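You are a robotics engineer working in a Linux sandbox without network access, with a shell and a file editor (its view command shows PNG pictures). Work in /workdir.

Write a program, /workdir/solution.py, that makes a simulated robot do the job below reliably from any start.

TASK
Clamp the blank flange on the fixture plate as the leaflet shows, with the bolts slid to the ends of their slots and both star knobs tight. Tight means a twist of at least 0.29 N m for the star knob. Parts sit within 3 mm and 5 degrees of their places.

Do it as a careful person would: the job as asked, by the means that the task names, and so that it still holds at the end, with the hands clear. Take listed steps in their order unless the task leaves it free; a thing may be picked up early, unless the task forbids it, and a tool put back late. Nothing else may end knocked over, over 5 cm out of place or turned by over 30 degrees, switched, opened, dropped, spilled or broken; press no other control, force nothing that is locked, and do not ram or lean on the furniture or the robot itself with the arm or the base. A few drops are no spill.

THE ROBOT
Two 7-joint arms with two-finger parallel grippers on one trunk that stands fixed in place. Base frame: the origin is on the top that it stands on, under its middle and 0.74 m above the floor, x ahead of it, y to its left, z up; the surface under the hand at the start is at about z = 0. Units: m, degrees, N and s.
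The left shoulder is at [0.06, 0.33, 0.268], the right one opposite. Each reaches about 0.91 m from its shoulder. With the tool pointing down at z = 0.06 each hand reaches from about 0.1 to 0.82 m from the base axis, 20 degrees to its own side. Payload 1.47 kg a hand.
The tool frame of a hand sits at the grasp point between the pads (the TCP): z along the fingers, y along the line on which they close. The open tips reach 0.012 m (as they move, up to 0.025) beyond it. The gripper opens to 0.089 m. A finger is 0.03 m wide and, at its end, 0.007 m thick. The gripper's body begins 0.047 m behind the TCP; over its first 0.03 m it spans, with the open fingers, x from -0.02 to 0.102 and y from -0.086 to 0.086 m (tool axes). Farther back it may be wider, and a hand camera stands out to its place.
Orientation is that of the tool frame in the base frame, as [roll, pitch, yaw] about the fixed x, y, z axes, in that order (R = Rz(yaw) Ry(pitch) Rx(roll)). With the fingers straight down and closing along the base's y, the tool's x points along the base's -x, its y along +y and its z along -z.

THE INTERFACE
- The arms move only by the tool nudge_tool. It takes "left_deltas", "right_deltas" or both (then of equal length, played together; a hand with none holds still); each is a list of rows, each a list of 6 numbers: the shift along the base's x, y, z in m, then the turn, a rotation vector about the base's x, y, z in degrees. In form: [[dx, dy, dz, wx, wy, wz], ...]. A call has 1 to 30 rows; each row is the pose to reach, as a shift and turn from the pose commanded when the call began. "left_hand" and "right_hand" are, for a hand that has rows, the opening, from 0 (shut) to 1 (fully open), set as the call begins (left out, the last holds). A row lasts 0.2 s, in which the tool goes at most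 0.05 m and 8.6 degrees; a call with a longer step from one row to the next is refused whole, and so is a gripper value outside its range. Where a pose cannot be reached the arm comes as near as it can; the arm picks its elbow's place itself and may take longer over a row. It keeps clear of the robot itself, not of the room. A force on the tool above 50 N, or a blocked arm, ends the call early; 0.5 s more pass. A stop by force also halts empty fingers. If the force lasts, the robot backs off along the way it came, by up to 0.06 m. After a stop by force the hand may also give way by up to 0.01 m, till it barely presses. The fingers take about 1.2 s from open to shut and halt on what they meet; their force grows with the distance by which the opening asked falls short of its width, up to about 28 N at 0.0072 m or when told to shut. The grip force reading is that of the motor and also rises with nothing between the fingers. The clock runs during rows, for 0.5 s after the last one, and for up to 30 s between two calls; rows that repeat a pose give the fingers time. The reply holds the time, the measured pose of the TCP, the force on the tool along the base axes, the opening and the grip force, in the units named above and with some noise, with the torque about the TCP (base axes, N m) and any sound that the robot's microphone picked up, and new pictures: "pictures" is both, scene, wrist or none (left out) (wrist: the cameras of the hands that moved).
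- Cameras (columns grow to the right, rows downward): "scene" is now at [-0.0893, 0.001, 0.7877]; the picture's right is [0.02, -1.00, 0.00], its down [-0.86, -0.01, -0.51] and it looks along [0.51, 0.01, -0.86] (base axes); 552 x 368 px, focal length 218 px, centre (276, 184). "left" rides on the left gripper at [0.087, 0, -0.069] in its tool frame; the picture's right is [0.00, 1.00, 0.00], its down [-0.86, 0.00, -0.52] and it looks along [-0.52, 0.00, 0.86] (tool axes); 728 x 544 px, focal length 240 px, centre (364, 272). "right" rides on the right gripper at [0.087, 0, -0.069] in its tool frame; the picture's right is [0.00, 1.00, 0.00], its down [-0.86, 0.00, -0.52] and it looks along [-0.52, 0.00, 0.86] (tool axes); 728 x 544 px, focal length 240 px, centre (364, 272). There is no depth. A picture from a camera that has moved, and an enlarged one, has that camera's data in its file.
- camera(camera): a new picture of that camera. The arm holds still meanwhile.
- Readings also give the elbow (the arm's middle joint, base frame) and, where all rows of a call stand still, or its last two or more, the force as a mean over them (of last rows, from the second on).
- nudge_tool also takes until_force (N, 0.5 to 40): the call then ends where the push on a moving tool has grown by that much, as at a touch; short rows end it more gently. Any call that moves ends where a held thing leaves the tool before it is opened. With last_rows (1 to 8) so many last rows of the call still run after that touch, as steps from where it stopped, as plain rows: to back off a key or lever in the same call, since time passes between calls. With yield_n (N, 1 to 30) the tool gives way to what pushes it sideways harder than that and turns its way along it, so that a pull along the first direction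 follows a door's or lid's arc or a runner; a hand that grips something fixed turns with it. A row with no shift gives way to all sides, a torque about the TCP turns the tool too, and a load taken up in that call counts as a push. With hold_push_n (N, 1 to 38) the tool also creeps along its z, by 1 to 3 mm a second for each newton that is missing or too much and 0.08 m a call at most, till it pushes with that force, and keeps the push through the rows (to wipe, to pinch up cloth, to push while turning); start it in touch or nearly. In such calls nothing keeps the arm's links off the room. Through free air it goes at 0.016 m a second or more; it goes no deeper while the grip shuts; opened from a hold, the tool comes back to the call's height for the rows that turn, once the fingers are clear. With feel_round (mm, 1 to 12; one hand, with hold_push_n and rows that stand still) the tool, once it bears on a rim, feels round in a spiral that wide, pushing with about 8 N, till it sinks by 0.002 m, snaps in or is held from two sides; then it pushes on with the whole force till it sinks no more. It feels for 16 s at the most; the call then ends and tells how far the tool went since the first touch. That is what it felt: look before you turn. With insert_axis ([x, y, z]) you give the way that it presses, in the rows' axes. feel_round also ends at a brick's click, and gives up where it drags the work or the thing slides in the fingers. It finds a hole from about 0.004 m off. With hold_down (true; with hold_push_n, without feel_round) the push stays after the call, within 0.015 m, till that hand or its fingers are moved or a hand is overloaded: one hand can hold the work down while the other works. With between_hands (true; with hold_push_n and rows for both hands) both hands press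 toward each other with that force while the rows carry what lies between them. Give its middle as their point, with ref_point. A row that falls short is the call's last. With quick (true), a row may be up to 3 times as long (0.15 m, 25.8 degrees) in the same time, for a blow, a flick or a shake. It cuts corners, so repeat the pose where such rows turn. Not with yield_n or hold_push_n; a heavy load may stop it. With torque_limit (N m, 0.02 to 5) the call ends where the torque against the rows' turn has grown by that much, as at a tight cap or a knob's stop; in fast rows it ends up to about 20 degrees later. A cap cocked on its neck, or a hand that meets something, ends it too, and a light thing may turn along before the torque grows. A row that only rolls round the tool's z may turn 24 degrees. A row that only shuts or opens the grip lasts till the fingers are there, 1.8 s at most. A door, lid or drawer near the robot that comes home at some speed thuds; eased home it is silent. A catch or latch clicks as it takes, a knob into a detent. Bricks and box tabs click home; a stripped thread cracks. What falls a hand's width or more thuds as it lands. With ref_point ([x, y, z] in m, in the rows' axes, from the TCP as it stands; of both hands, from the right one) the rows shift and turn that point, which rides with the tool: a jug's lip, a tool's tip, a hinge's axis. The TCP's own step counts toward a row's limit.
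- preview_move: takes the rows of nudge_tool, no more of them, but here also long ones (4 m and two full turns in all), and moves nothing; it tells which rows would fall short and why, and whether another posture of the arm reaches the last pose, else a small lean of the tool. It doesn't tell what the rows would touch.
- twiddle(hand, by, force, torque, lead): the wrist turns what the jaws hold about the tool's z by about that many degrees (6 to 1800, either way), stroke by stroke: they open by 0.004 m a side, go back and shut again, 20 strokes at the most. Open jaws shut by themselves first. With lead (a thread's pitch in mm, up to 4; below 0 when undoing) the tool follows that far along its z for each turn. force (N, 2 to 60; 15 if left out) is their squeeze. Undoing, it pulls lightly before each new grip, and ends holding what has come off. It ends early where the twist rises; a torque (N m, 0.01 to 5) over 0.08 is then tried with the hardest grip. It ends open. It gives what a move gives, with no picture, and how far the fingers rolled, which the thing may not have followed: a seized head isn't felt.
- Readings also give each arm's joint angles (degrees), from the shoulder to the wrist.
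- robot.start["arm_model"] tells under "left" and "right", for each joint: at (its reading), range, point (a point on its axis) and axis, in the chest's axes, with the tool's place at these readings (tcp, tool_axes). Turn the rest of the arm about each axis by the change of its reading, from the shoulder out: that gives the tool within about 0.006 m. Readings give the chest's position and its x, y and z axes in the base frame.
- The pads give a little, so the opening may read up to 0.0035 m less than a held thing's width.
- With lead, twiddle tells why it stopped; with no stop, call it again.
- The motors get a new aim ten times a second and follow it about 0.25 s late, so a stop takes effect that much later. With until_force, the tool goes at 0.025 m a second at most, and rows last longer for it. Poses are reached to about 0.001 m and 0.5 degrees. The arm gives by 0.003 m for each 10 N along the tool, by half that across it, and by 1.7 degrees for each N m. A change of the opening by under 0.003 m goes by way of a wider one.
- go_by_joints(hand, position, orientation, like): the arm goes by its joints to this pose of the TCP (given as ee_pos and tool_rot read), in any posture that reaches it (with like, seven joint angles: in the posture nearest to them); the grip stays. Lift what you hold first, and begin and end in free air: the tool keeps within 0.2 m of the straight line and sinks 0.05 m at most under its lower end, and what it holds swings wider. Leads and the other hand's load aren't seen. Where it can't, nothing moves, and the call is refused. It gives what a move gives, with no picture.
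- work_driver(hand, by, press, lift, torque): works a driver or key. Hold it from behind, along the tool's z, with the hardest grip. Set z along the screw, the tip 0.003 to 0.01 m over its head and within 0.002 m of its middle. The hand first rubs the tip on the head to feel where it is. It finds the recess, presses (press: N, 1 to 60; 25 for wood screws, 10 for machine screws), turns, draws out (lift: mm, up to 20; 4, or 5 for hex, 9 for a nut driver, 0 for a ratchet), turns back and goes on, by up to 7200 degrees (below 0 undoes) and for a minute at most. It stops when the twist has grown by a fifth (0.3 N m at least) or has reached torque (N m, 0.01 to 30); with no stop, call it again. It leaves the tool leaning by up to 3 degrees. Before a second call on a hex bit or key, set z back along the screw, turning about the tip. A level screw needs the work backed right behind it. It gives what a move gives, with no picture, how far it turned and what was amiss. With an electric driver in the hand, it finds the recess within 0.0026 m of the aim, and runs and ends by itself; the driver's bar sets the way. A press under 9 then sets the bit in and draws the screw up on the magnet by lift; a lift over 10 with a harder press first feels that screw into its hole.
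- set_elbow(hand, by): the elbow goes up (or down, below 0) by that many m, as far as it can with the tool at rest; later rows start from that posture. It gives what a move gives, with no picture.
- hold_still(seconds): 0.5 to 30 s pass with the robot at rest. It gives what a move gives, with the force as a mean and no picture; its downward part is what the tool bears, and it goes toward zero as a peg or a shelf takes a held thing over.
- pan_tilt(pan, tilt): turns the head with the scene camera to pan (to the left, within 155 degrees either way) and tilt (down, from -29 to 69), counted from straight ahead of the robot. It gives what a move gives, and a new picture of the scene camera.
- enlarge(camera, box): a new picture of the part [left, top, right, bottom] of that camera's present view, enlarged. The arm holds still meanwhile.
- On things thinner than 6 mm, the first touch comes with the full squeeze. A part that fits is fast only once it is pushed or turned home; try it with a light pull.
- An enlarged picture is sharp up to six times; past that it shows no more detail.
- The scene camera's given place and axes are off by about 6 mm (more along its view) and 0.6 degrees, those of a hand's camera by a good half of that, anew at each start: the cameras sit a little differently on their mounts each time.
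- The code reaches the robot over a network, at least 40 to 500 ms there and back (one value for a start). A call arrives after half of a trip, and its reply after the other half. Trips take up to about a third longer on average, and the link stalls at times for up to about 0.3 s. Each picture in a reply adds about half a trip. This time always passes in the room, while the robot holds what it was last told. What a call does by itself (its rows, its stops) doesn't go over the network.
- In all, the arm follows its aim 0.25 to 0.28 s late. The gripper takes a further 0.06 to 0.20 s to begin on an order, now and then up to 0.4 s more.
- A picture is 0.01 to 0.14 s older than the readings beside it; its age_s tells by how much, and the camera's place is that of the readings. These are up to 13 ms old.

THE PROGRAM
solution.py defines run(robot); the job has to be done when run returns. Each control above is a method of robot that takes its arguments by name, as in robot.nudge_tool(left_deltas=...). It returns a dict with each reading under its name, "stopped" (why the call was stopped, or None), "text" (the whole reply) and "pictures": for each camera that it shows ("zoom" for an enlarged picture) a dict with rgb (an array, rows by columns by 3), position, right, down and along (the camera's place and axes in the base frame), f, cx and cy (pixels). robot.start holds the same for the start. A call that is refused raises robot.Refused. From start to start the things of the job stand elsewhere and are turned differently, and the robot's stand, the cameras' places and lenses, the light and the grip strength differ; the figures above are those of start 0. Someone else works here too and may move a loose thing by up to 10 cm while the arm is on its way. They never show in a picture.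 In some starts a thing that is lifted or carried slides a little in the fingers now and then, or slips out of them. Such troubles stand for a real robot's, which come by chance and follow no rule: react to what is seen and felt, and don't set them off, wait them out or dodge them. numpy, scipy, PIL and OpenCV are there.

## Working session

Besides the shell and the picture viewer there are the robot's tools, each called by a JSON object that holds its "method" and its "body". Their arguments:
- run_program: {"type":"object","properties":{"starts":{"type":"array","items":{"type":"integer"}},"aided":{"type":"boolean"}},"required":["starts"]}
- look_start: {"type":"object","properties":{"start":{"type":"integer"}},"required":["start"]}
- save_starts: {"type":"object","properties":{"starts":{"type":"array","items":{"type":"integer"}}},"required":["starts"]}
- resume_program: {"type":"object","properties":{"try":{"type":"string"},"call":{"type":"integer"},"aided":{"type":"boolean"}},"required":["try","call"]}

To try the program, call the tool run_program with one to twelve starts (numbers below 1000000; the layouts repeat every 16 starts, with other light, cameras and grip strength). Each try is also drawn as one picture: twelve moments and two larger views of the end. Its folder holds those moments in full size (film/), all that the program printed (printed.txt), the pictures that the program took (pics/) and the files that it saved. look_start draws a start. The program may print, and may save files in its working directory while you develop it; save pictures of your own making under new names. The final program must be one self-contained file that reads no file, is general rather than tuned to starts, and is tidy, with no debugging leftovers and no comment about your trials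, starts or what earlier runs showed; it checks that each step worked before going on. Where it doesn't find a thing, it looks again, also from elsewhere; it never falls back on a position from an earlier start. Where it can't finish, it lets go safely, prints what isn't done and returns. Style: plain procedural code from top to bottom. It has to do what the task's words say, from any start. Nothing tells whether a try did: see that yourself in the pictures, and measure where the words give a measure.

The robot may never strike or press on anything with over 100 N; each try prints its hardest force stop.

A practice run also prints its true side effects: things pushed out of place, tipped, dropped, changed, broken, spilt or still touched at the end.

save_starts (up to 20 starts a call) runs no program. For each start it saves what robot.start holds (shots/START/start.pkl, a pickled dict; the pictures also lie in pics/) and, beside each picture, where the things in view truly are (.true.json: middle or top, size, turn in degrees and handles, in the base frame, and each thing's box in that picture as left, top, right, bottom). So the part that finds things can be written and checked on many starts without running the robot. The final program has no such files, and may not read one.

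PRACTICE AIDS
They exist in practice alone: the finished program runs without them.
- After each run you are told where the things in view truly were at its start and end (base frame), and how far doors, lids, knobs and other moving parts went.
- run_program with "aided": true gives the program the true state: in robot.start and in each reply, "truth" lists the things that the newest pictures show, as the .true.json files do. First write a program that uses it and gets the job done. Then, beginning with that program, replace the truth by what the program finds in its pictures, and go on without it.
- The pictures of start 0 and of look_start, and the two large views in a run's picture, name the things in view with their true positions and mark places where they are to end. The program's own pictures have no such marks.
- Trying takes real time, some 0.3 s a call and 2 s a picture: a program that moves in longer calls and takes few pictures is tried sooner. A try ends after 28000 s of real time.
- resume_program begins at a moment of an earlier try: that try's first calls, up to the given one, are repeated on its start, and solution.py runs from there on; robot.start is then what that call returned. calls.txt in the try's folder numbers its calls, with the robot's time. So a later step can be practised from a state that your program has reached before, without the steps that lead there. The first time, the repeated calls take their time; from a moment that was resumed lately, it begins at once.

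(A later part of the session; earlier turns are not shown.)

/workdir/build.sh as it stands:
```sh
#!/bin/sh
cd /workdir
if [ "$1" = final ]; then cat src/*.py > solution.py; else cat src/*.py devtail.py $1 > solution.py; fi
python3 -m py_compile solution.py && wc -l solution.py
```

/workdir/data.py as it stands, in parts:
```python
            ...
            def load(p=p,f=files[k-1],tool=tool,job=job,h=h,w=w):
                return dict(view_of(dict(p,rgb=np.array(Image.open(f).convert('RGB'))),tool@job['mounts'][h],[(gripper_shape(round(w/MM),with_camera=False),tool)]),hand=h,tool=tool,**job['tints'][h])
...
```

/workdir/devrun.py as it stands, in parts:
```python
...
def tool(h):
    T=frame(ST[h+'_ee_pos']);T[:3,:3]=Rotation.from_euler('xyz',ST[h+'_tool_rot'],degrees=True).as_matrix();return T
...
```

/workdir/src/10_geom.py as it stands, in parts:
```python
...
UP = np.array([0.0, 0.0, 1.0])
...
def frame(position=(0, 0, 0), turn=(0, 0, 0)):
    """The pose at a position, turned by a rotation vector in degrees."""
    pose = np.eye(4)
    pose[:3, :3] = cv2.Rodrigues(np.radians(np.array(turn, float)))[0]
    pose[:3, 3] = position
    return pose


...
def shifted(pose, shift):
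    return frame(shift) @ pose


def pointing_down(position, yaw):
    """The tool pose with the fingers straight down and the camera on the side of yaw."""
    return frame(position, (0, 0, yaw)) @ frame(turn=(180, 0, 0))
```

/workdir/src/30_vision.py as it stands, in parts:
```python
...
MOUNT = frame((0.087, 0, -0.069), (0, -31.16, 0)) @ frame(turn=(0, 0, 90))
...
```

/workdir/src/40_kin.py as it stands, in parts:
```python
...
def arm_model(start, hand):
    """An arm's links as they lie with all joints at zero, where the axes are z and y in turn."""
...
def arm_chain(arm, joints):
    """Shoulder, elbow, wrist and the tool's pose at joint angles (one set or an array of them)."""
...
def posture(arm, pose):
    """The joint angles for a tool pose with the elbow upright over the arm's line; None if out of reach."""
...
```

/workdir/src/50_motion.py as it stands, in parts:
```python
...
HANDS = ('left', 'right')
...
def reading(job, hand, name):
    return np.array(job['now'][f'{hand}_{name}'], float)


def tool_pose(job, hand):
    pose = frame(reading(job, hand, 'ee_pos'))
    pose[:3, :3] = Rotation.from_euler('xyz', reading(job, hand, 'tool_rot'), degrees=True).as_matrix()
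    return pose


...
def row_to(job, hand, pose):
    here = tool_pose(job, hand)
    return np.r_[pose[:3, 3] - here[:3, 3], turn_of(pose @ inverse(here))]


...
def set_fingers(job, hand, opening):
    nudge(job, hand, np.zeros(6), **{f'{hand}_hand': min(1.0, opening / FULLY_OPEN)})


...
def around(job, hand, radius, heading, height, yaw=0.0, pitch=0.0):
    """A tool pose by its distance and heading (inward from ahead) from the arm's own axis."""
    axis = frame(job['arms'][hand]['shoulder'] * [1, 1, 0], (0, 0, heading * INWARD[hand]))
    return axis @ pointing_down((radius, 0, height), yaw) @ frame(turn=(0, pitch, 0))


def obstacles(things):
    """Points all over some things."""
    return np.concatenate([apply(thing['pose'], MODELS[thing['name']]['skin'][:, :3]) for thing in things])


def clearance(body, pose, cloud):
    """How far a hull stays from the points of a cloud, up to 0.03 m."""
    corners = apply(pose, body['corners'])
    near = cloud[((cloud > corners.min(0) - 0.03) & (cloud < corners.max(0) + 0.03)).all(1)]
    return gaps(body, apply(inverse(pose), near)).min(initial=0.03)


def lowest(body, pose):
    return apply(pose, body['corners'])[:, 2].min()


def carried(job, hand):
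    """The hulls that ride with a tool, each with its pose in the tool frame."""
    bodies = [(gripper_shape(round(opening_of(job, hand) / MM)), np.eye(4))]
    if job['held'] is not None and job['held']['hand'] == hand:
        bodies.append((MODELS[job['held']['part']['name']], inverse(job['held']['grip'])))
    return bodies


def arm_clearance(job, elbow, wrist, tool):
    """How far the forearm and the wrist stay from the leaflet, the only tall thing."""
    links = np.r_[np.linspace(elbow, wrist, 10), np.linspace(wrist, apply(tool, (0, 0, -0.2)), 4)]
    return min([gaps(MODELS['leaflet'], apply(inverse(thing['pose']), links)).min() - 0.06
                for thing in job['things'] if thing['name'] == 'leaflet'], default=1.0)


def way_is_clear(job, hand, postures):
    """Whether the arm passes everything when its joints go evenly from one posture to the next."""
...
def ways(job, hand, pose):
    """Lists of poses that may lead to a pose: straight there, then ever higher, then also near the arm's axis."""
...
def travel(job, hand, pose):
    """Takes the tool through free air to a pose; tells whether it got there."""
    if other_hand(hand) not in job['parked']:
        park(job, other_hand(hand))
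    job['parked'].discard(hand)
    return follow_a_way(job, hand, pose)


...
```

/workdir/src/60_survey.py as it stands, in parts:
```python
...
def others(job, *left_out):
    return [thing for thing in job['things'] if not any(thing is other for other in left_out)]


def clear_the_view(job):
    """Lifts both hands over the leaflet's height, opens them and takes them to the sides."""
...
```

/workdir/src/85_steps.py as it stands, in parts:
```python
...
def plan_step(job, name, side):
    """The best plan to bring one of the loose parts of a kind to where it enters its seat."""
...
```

View /workdir/pics/m.png

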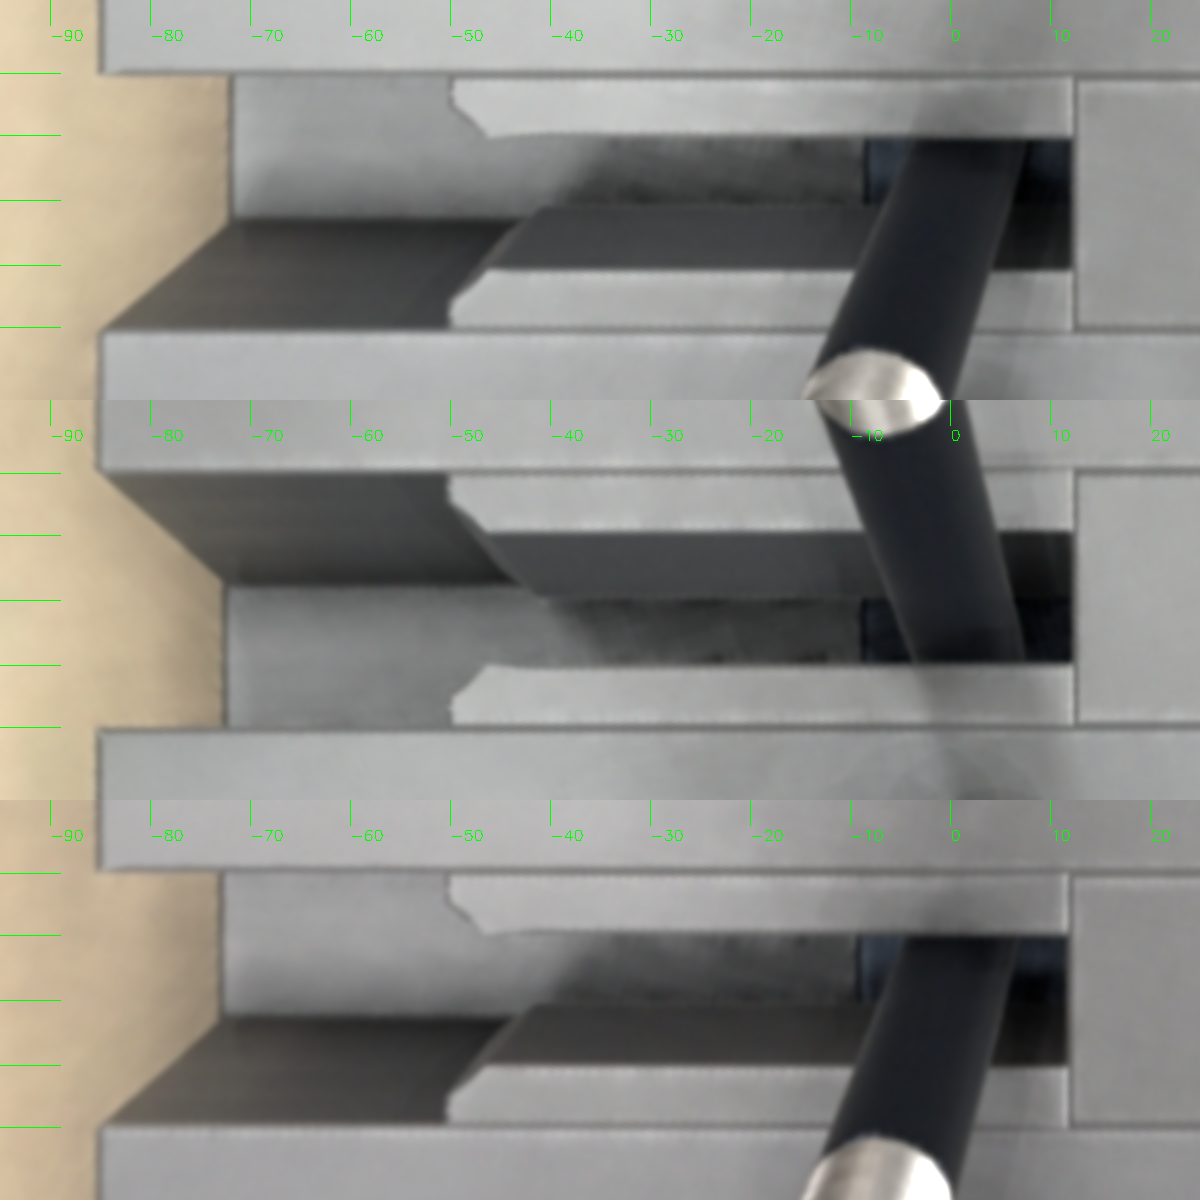

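```bash
cd /workdir && cat > exp1.py <<'E'

def run(robot):
    import re
    arms = {hand: arm_model(robot.start, hand) for hand in HANDS}
    body = [dict(name='mast', pose=frame())] + [dict(name='column', pose=frame(arm['shoulder'] * [1, 1, 0])) for arm in arms.values()]
    job = dict(robot=robot, now=dict(robot.start), arms=arms, body=body, things=list(body), mounts=dict.fromkeys(HANDS, MOUNT),
               tints={hand: {} for hand in HANDS}, held=None, parked=set(), refused=[], seated={})
    clear_the_view(job)
    hand = 'right'
    print(travel(job, hand, around(job, hand, 0.25, 0, 0.2, 0, 0)))
    res = []
    def probe(opening, heading, lean, yaw, z):
        def at(r, z):
            return frame(job['arms'][hand]['shoulder'] * [1, 1, 0], (0, 0, heading)) @ frame((r, 0, z), (0, lean, 0)) @ pointing_down((0, 0, 0), yaw)
        rs = np.r_[0.2, np.arange(0.155, 0.07, -0.003)][:29]
        rows = [row_to(job, hand, p).tolist() for p in [at(0.25, 0.1)] + [at(r, z) for r in rs]]
        t = robot.preview_move(right_deltas=rows)['text']
        m = re.search(r'\(row (\d+): ([^;]*)', t)
        r = rs[max(int(m.group(1)) - 3, 0)] if m else rs[-1]
        res.append((opening, heading, lean, yaw, z, r, m.group(2) if m else 'ok'))
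        return f"{r:.3f}{'' if m and 'body' in t else '?'}"
    for opening in (0.025, 0.042, 0.065, 0.089):
        set_fingers(job, hand, opening)
        for lean in (22, 30, 45):
            print(opening, 'lean', lean, [probe(opening, 0, lean, 0, z) for z in (0.02, 0.03, 0.04, 0.055, 0.07, 0.09)], [probe(opening, 0, lean, yaw, 0.04) for yaw in (30, 60, 90, 180)])
    for heading in (-60, 45, 70):
        print(heading, [probe(0.089, heading, 30, 0, z) for z in (0.02, 0.03, 0.04, 0.055, 0.07, 0.09)])
    print({r[-1] for r in res})
    pickle.dump(res, open('res.pkl', 'wb'))
E
./build.sh exp1.py
```

```text
1493 solution.py
```

{"method": "run_program", "body": {"starts": [259], "aided": true}}

```text
start 259: the program ran to its end; ended at 34 s after 147 calls; force stops 0; side effects: none; picture: runs/021_start259/film.png
truly, at the start (base frame, m): centring plug middle [0.155, 0.232, 0.023], turned -92.0 degrees; blank flange middle [0.402, 0.215, 0.016], turned -177.0 degrees; heel post middle [0.333, 0.379, 0.02], turned -75.0 degrees; slot bolt middle [0.106, -0.088, 0.039], turned -41.0 degrees; clamp strap middle [0.377, -0.437, 0.007], turned 45.0 degrees; thick washer middle [0.153, -0.338, 0.004], turned 96.0 degrees; heel post middle [0.163, 0.084, 0.02], turned -61.0 degrees; slot bolt middle [0.34, -0.35, 0.039], turned 41.0 degrees; clamp strap middle [0.226, -0.34, 0.007], turned 95.0 degrees; thick washer middle [0.195, -0.199, 0.004], turned -44.0 degrees; star knob middle [0.345, -0.271, 0.015], turned -93.0 degrees; leaflet middle [0.544, -0.087, 0.133], turned -87.0 degrees; pin holder middle [0.265, 0.27, 0.011], turned -90.0 degrees
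truly, at the end (base frame, m): centring plug middle [0.155, 0.232, 0.023], turned -92.0 degrees; blank flange middle [0.402, 0.215, 0.016], turned -177.0 degrees; heel post middle [0.333, 0.379, 0.02], turned -75.0 degrees; slot bolt middle [0.106, -0.088, 0.039], turned -41.0 degrees; clamp strap middle [0.377, -0.437, 0.007], turned 45.0 degrees; thick washer middle [0.153, -0.338, 0.004], turned 96.0 degrees; heel post middle [0.163, 0.084, 0.02], turned -61.0 degrees; slot bolt middle [0.34, -0.35, 0.039], turned 41.0 degrees; clamp strap middle [0.226, -0.34, 0.007], turned 95.0 degrees; thick washer middle [0.195, -0.199, 0.004], turned -44.0 degrees; star knob middle [0.151, -0.426, 0.015], turned 51.0 degrees; star knob middle [0.345, -0.271, 0.015], turned -93.0 degrees; leaflet middle [0.544, -0.087, 0.133], turned -87.0 degrees
True
0.025 lean 22 ['0.095', '0.098', '0.101', '0.104', '0.104', '0.104'] ['0.110', '0.113', '0.116', '0.140']
0.025 lean 30 ['0.092', '0.098', '0.104', '0.107', '0.107', '0.107'] ['0.113', '0.116', '0.116', '0.122']
0.025 lean 45 ['0.092', '0.101', '0.110', '0.110', '0.110', '0.110'] ['0.116', '0.119', '0.116', '0.110']
0.042 lean 22 ['0.092', '0.095', '0.098', '0.104', '0.104', '0.104'] ['0.113', '0.122', '0.122', '0.140']
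0.042 lean 30 ['0.089', '0.095', '0.101', '0.104', '0.104', '0.104'] ['0.116', '0.122', '0.122', '0.122']
0.042 lean 45 ['0.089', '0.098', '0.107', '0.107', '0.107', '0.107'] ['0.116', '0.122', '0.119', '0.107']
0.065 lean 22 ['0.092', '0.092', '0.095', '0.095', '0.095', '0.095'] ['0.116', '0.128', '0.131', '0.140']
0.065 lean 30 ['0.086', '0.092', '0.098', '0.098', '0.098', '0.098'] ['0.116', '0.128', '0.131', '0.122']
0.065 lean 45 ['0.083', '0.095', '0.101', '0.101', '0.101', '0.101'] ['0.116', '0.125', '0.125', '0.101']
0.089 lean 22 ['0.092', '0.092', '0.092', '0.092', '0.092', '0.089'] ['0.113', '0.134', '0.140', '0.140']
0.089 lean 30 ['0.080', '0.083', '0.086', '0.086', '0.086', '0.086'] ['0.113', '0.134', '0.137', '0.122']
0.089 lean 45 ['0.074?', '0.086', '0.086', '0.086', '0.086', '0.083'] ['0.110', '0.128', '0.128', '0.092']
-60 ['0.077', '0.083', '0.086', '0.086', '0.086', '0.086']
45 ['0.080', '0.086', '0.089', '0.089', '0.089', '0.089']
70 ['0.077', '0.083', '0.086', '0.086', '0.086', '0.086']
{"the arm would meet the robot's body", 'ok'}
```

```bash
cd /workdir && export OMP_NUM_THREADS=1 && cat >> data.py <<'E'
def job_at(d,call):
    log=pickle.load(open(d+'/log.pkl','rb'));snaps=pickle.load(open(d+'/snap.pkl','rb'))
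    sn=[s for s in snaps if s[0]<=call][-1];job=pickle.loads(sn[2]);now={}
    for name,kw,r in log[:call+1]: now.update(r)
    job['now']=now;return job,sn[1]
E
cat > t27.py <<'E'
from data import *
job,a=job_at('runs/019_start261',91);plan=plan_step(job,*a);j2,_=job_at('runs/019_start261',101);job['now']=j2['now']
hand=plan['hand'];job['held']=dict(part=plan['part'],hand=hand,grip=plan['grip'])
pose=shifted(plan['target'],UP*(plan['entry']+0.008))@plan['grip']
print(reading(job,hand,'joint angles'),posture(job['arms'][hand],pose),pose[:3,3],tool_pose(job,hand)[:3,3])
print([(t['name'],t['pose'][:2,3].round(3)) for t in job['things']])
for way in ways(job,hand,pose):
    P=[posture(job['arms'][hand],p) for p in way]
    if any(p is None for p in P): print('none');continue
    postures=[reading(job, hand, 'joint angles'),*P]
    angles = np.concatenate([np.linspace(a, b, 3 + int(abs((b - a) * [1, 1, 1, 1, 0.5, 0.5, 0.2]).max() / 1.5)) for a, b in zip(postures, postures[1:])])
    elbows, wrists, tools = arm_chain(job['arms'][hand], angles)
    bodies, cloud = carried(job, hand), obstacles(others(job, job['held'] and job['held']['part']))
    rooms=np.array([[arm_clearance(job, elbows[i], wrists[i], tools[i])]+[f for body, grasp in bodies for f in (clearance(body, tools[i] @ grasp, cloud), lowest(body, tools[i] @ grasp))] for i in range(len(tools))])
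    ends=[(tools[i,:3,3],rooms[i].min()) for i in (0,-1)]
    bad=[(i,rooms[i].round(4),round(w,4),tool[:3,3].round(3)) for i,tool in enumerate(tools) if rooms[i].min()<(w:=min(0.018, *(gap - 0.002 + 0.1 * np.linalg.norm(tool[:3, 3] - end) for end, gap in ends)))]
    print(len(way),len(tools),way_is_clear(job,hand,postures),bad[:1],bad[-1:])
E
python3 t27.py 2>&1 | cut -c1-330
```

```text
[-26.5 -14.1  -0.8 162.4  -0.6  31.7 -11.9] [ 25.1882 -15.7907   0.     160.2002  -0.0001  35.5872 -19.7349] [0.3399 0.1985 0.0842] [0.3279 0.468  0.0672]
[('mast', array([0., 0.])), ('column', array([0.06, 0.33])), ('column', array([ 0.06, -0.33])), ('plate', array([0.34, 0.07])), ('leaflet', array([0.606, 0.077])), ('flange', array([0.443, 0.402])), ('holder', array([0.264, 0.37 ])), ('strap', array([ 0.273, -0.181])), ('knob', array([ 0.395, -0.301])), ('strap', array([ 0.293, 
1 37 False [(31, array([0.2087, 0.0226, 0.0567, 0.0081, 0.0397]), np.float64(0.0099), array([0.353, 0.235, 0.082]))] [(34, array([0.2158, 0.0138, 0.0581, 0.0071, 0.0411]), np.float64(0.0076), array([0.346, 0.213, 0.083]))]
2 48 False [] []
2 45 False [(39, array([0.2374, 0.0088, 0.0966, 0.0231, 0.0796]), np.float64(0.0098), array([0.341, 0.198, 0.122]))] [(40, array([0.2337, 0.0083, 0.089 , 0.023 , 0.072 ]), np.float64(0.009), array([0.341, 0.198, 0.114]))]
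3 56 False [(50, array([0.2374, 0.0088, 0.0966, 0.0231, 0.0796]), np.float64(0.0098), array([0.341, 0.198, 0.122]))] [(51, array([0.2337, 0.0083, 0.089 , 0.023 , 0.072 ]), np.float64(0.009), array([0.341, 0.198, 0.114]))]
2 50 False [] []
2 47 False [(42, array([0.2348, 0.0077, 0.095 , 0.0222, 0.078 ]), np.float64(0.0096), array([0.343, 0.197, 0.12 ]))] [(44, array([0.2275, 0.0075, 0.0768, 0.0226, 0.0598]), np.float64(0.0078), array([0.342, 0.197, 0.102]))]
3 60 False [(55, array([0.2348, 0.0077, 0.095 , 0.0222, 0.078 ]), np.float64(0.0096), array([0.343, 0.197, 0.12 ]))] [(57, array([0.2275, 0.0075, 0.0768, 0.0226, 0.0598]), np.float64(0.0078), array([0.342, 0.197, 0.102]))]
2 52 False [] []
2 49 False [(44, array([0.2348, 0.0102, 0.1002, 0.0212, 0.0832]), np.float64(0.0102), array([0.346, 0.196, 0.125]))] [(46, array([0.2272, 0.0074, 0.0792, 0.022 , 0.0622]), np.float64(0.0081), array([0.344, 0.197, 0.104]))]
3 64 False [(59, array([0.2348, 0.0102, 0.1002, 0.0212, 0.0832]), np.float64(0.0102), array([0.346, 0.196, 0.125]))] [(61, array([0.2272, 0.0074, 0.0792, 0.022 , 0.0622]), np.float64(0.0081), array([0.344, 0.197, 0.104]))]
2 53 False [] []
2 52 False [(48, array([0.2292, 0.008 , 0.0941, 0.0206, 0.0771]), np.float64(0.0096), array([0.349, 0.194, 0.119]))] [(49, array([0.226 , 0.0062, 0.0821, 0.0211, 0.0651]), np.float64(0.0084), array([0.346, 0.195, 0.107]))]
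3 68 False [(64, array([0.2292, 0.008 , 0.0941, 0.0206, 0.0771]), np.float64(0.0096), array([0.349, 0.194, 0.119]))] [(65, array([0.226 , 0.0062, 0.0821, 0.0211, 0.0651]), np.float64(0.0084), array([0.346, 0.195, 0.107]))]
2 62 False [] []
2 61 False [(57, array([0.2242, 0.0091, 0.0885, 0.0201, 0.0714]), np.float64(0.0092), array([0.352, 0.193, 0.114]))] [(59, array([0.2219, 0.0068, 0.0686, 0.0176, 0.0516]), np.float64(0.0071), array([0.344, 0.196, 0.094]))]
3 86 False [(82, array([0.2242, 0.0091, 0.0885, 0.0201, 0.0714]), np.float64(0.0092), array([0.352, 0.193, 0.114]))] [(84, array([0.2219, 0.0068, 0.0686, 0.0176, 0.0516]), np.float64(0.0071), array([0.344, 0.196, 0.094]))]
5 77 False [(71, array([0.2374, 0.0088, 0.0966, 0.0231, 0.0796]), np.float64(0.0098), array([0.341, 0.198, 0.122]))] [(72, array([0.2337, 0.0083, 0.089 , 0.023 , 0.072 ]), np.float64(0.009), array([0.341, 0.198, 0.114]))]
5 77 False [(71, array([0.2374, 0.0088, 0.0966, 0.0231, 0.0796]), np.float64(0.0098), array([0.341, 0.198, 0.122]))] [(72, array([0.2337, 0.0083, 0.089 , 0.023 , 0.072 ]), np.float64(0.009), array([0.341, 0.198, 0.114]))]
5 81 False [(76, array([0.2348, 0.0077, 0.095 , 0.0222, 0.078 ]), np.float64(0.0096), array([0.343, 0.197, 0.12 ]))] [(78, array([0.2275, 0.0075, 0.0768, 0.0226, 0.0598]), np.float64(0.0078), array([0.342, 0.197, 0.102]))]
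5 81 False [(76, array([0.2348, 0.0077, 0.095 , 0.0222, 0.078 ]), np.float64(0.0096), array([0.343, 0.197, 0.12 ]))] [(78, array([0.2275, 0.0075, 0.0768, 0.0226, 0.0598]), np.float64(0.0078), array([0.342, 0.197, 0.102]))]
5 85 False [(80, array([0.2348, 0.0102, 0.1002, 0.0212, 0.0832]), np.float64(0.0102), array([0.346, 0.196, 0.125]))] [(82, array([0.2272, 0.0074, 0.0792, 0.022 , 0.0622]), np.float64(0.0081), array([0.344, 0.197, 0.104]))]
5 84 False [(79, array([0.2348, 0.0102, 0.1002, 0.0212, 0.0832]), np.float64(0.0102), array([0.346, 0.196, 0.125]))] [(81, array([0.2272, 0.0074, 0.0792, 0.022 , 0.0622]), np.float64(0.0081), array([0.344, 0.197, 0.104]))]
5 89 False [(85, array([0.2292, 0.008 , 0.0941, 0.0206, 0.0771]), np.float64(0.0096), array([0.349, 0.194, 0.119]))] [(86, array([0.226 , 0.0062, 0.0821, 0.0211, 0.0651]), np.float64(0.0084), array([0.346, 0.195, 0.107]))]
5 87 False [(83, array([0.2292, 0.008 , 0.0941, 0.0206, 0.0771]), np.float64(0.0096), array([0.349, 0.194, 0.119]))] [(84, array([0.226 , 0.0062, 0.0821, 0.0211, 0.0651]), np.float64(0.0084), array([0.346, 0.195, 0.107]))]
5 105 False [(101, array([0.2242, 0.0091, 0.0885, 0.0201, 0.0714]), np.float64(0.0092), array([0.352, 0.193, 0.114]))] [(103, array([0.2219, 0.0068, 0.0686, 0.0176, 0.0516]), np.float64(0.0071), array([0.344, 0.196, 0.094]))]
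5 103 False [(99, array([0.2242, 0.0091, 0.0885, 0.0201, 0.0714]), np.float64(0.0092), array([0.352, 0.193, 0.114]))] [(101, array([0.2219, 0.0068, 0.0686, 0.0176, 0.0516]), np.float64(0.0071), array([0.344, 0.196, 0.094]))]
```

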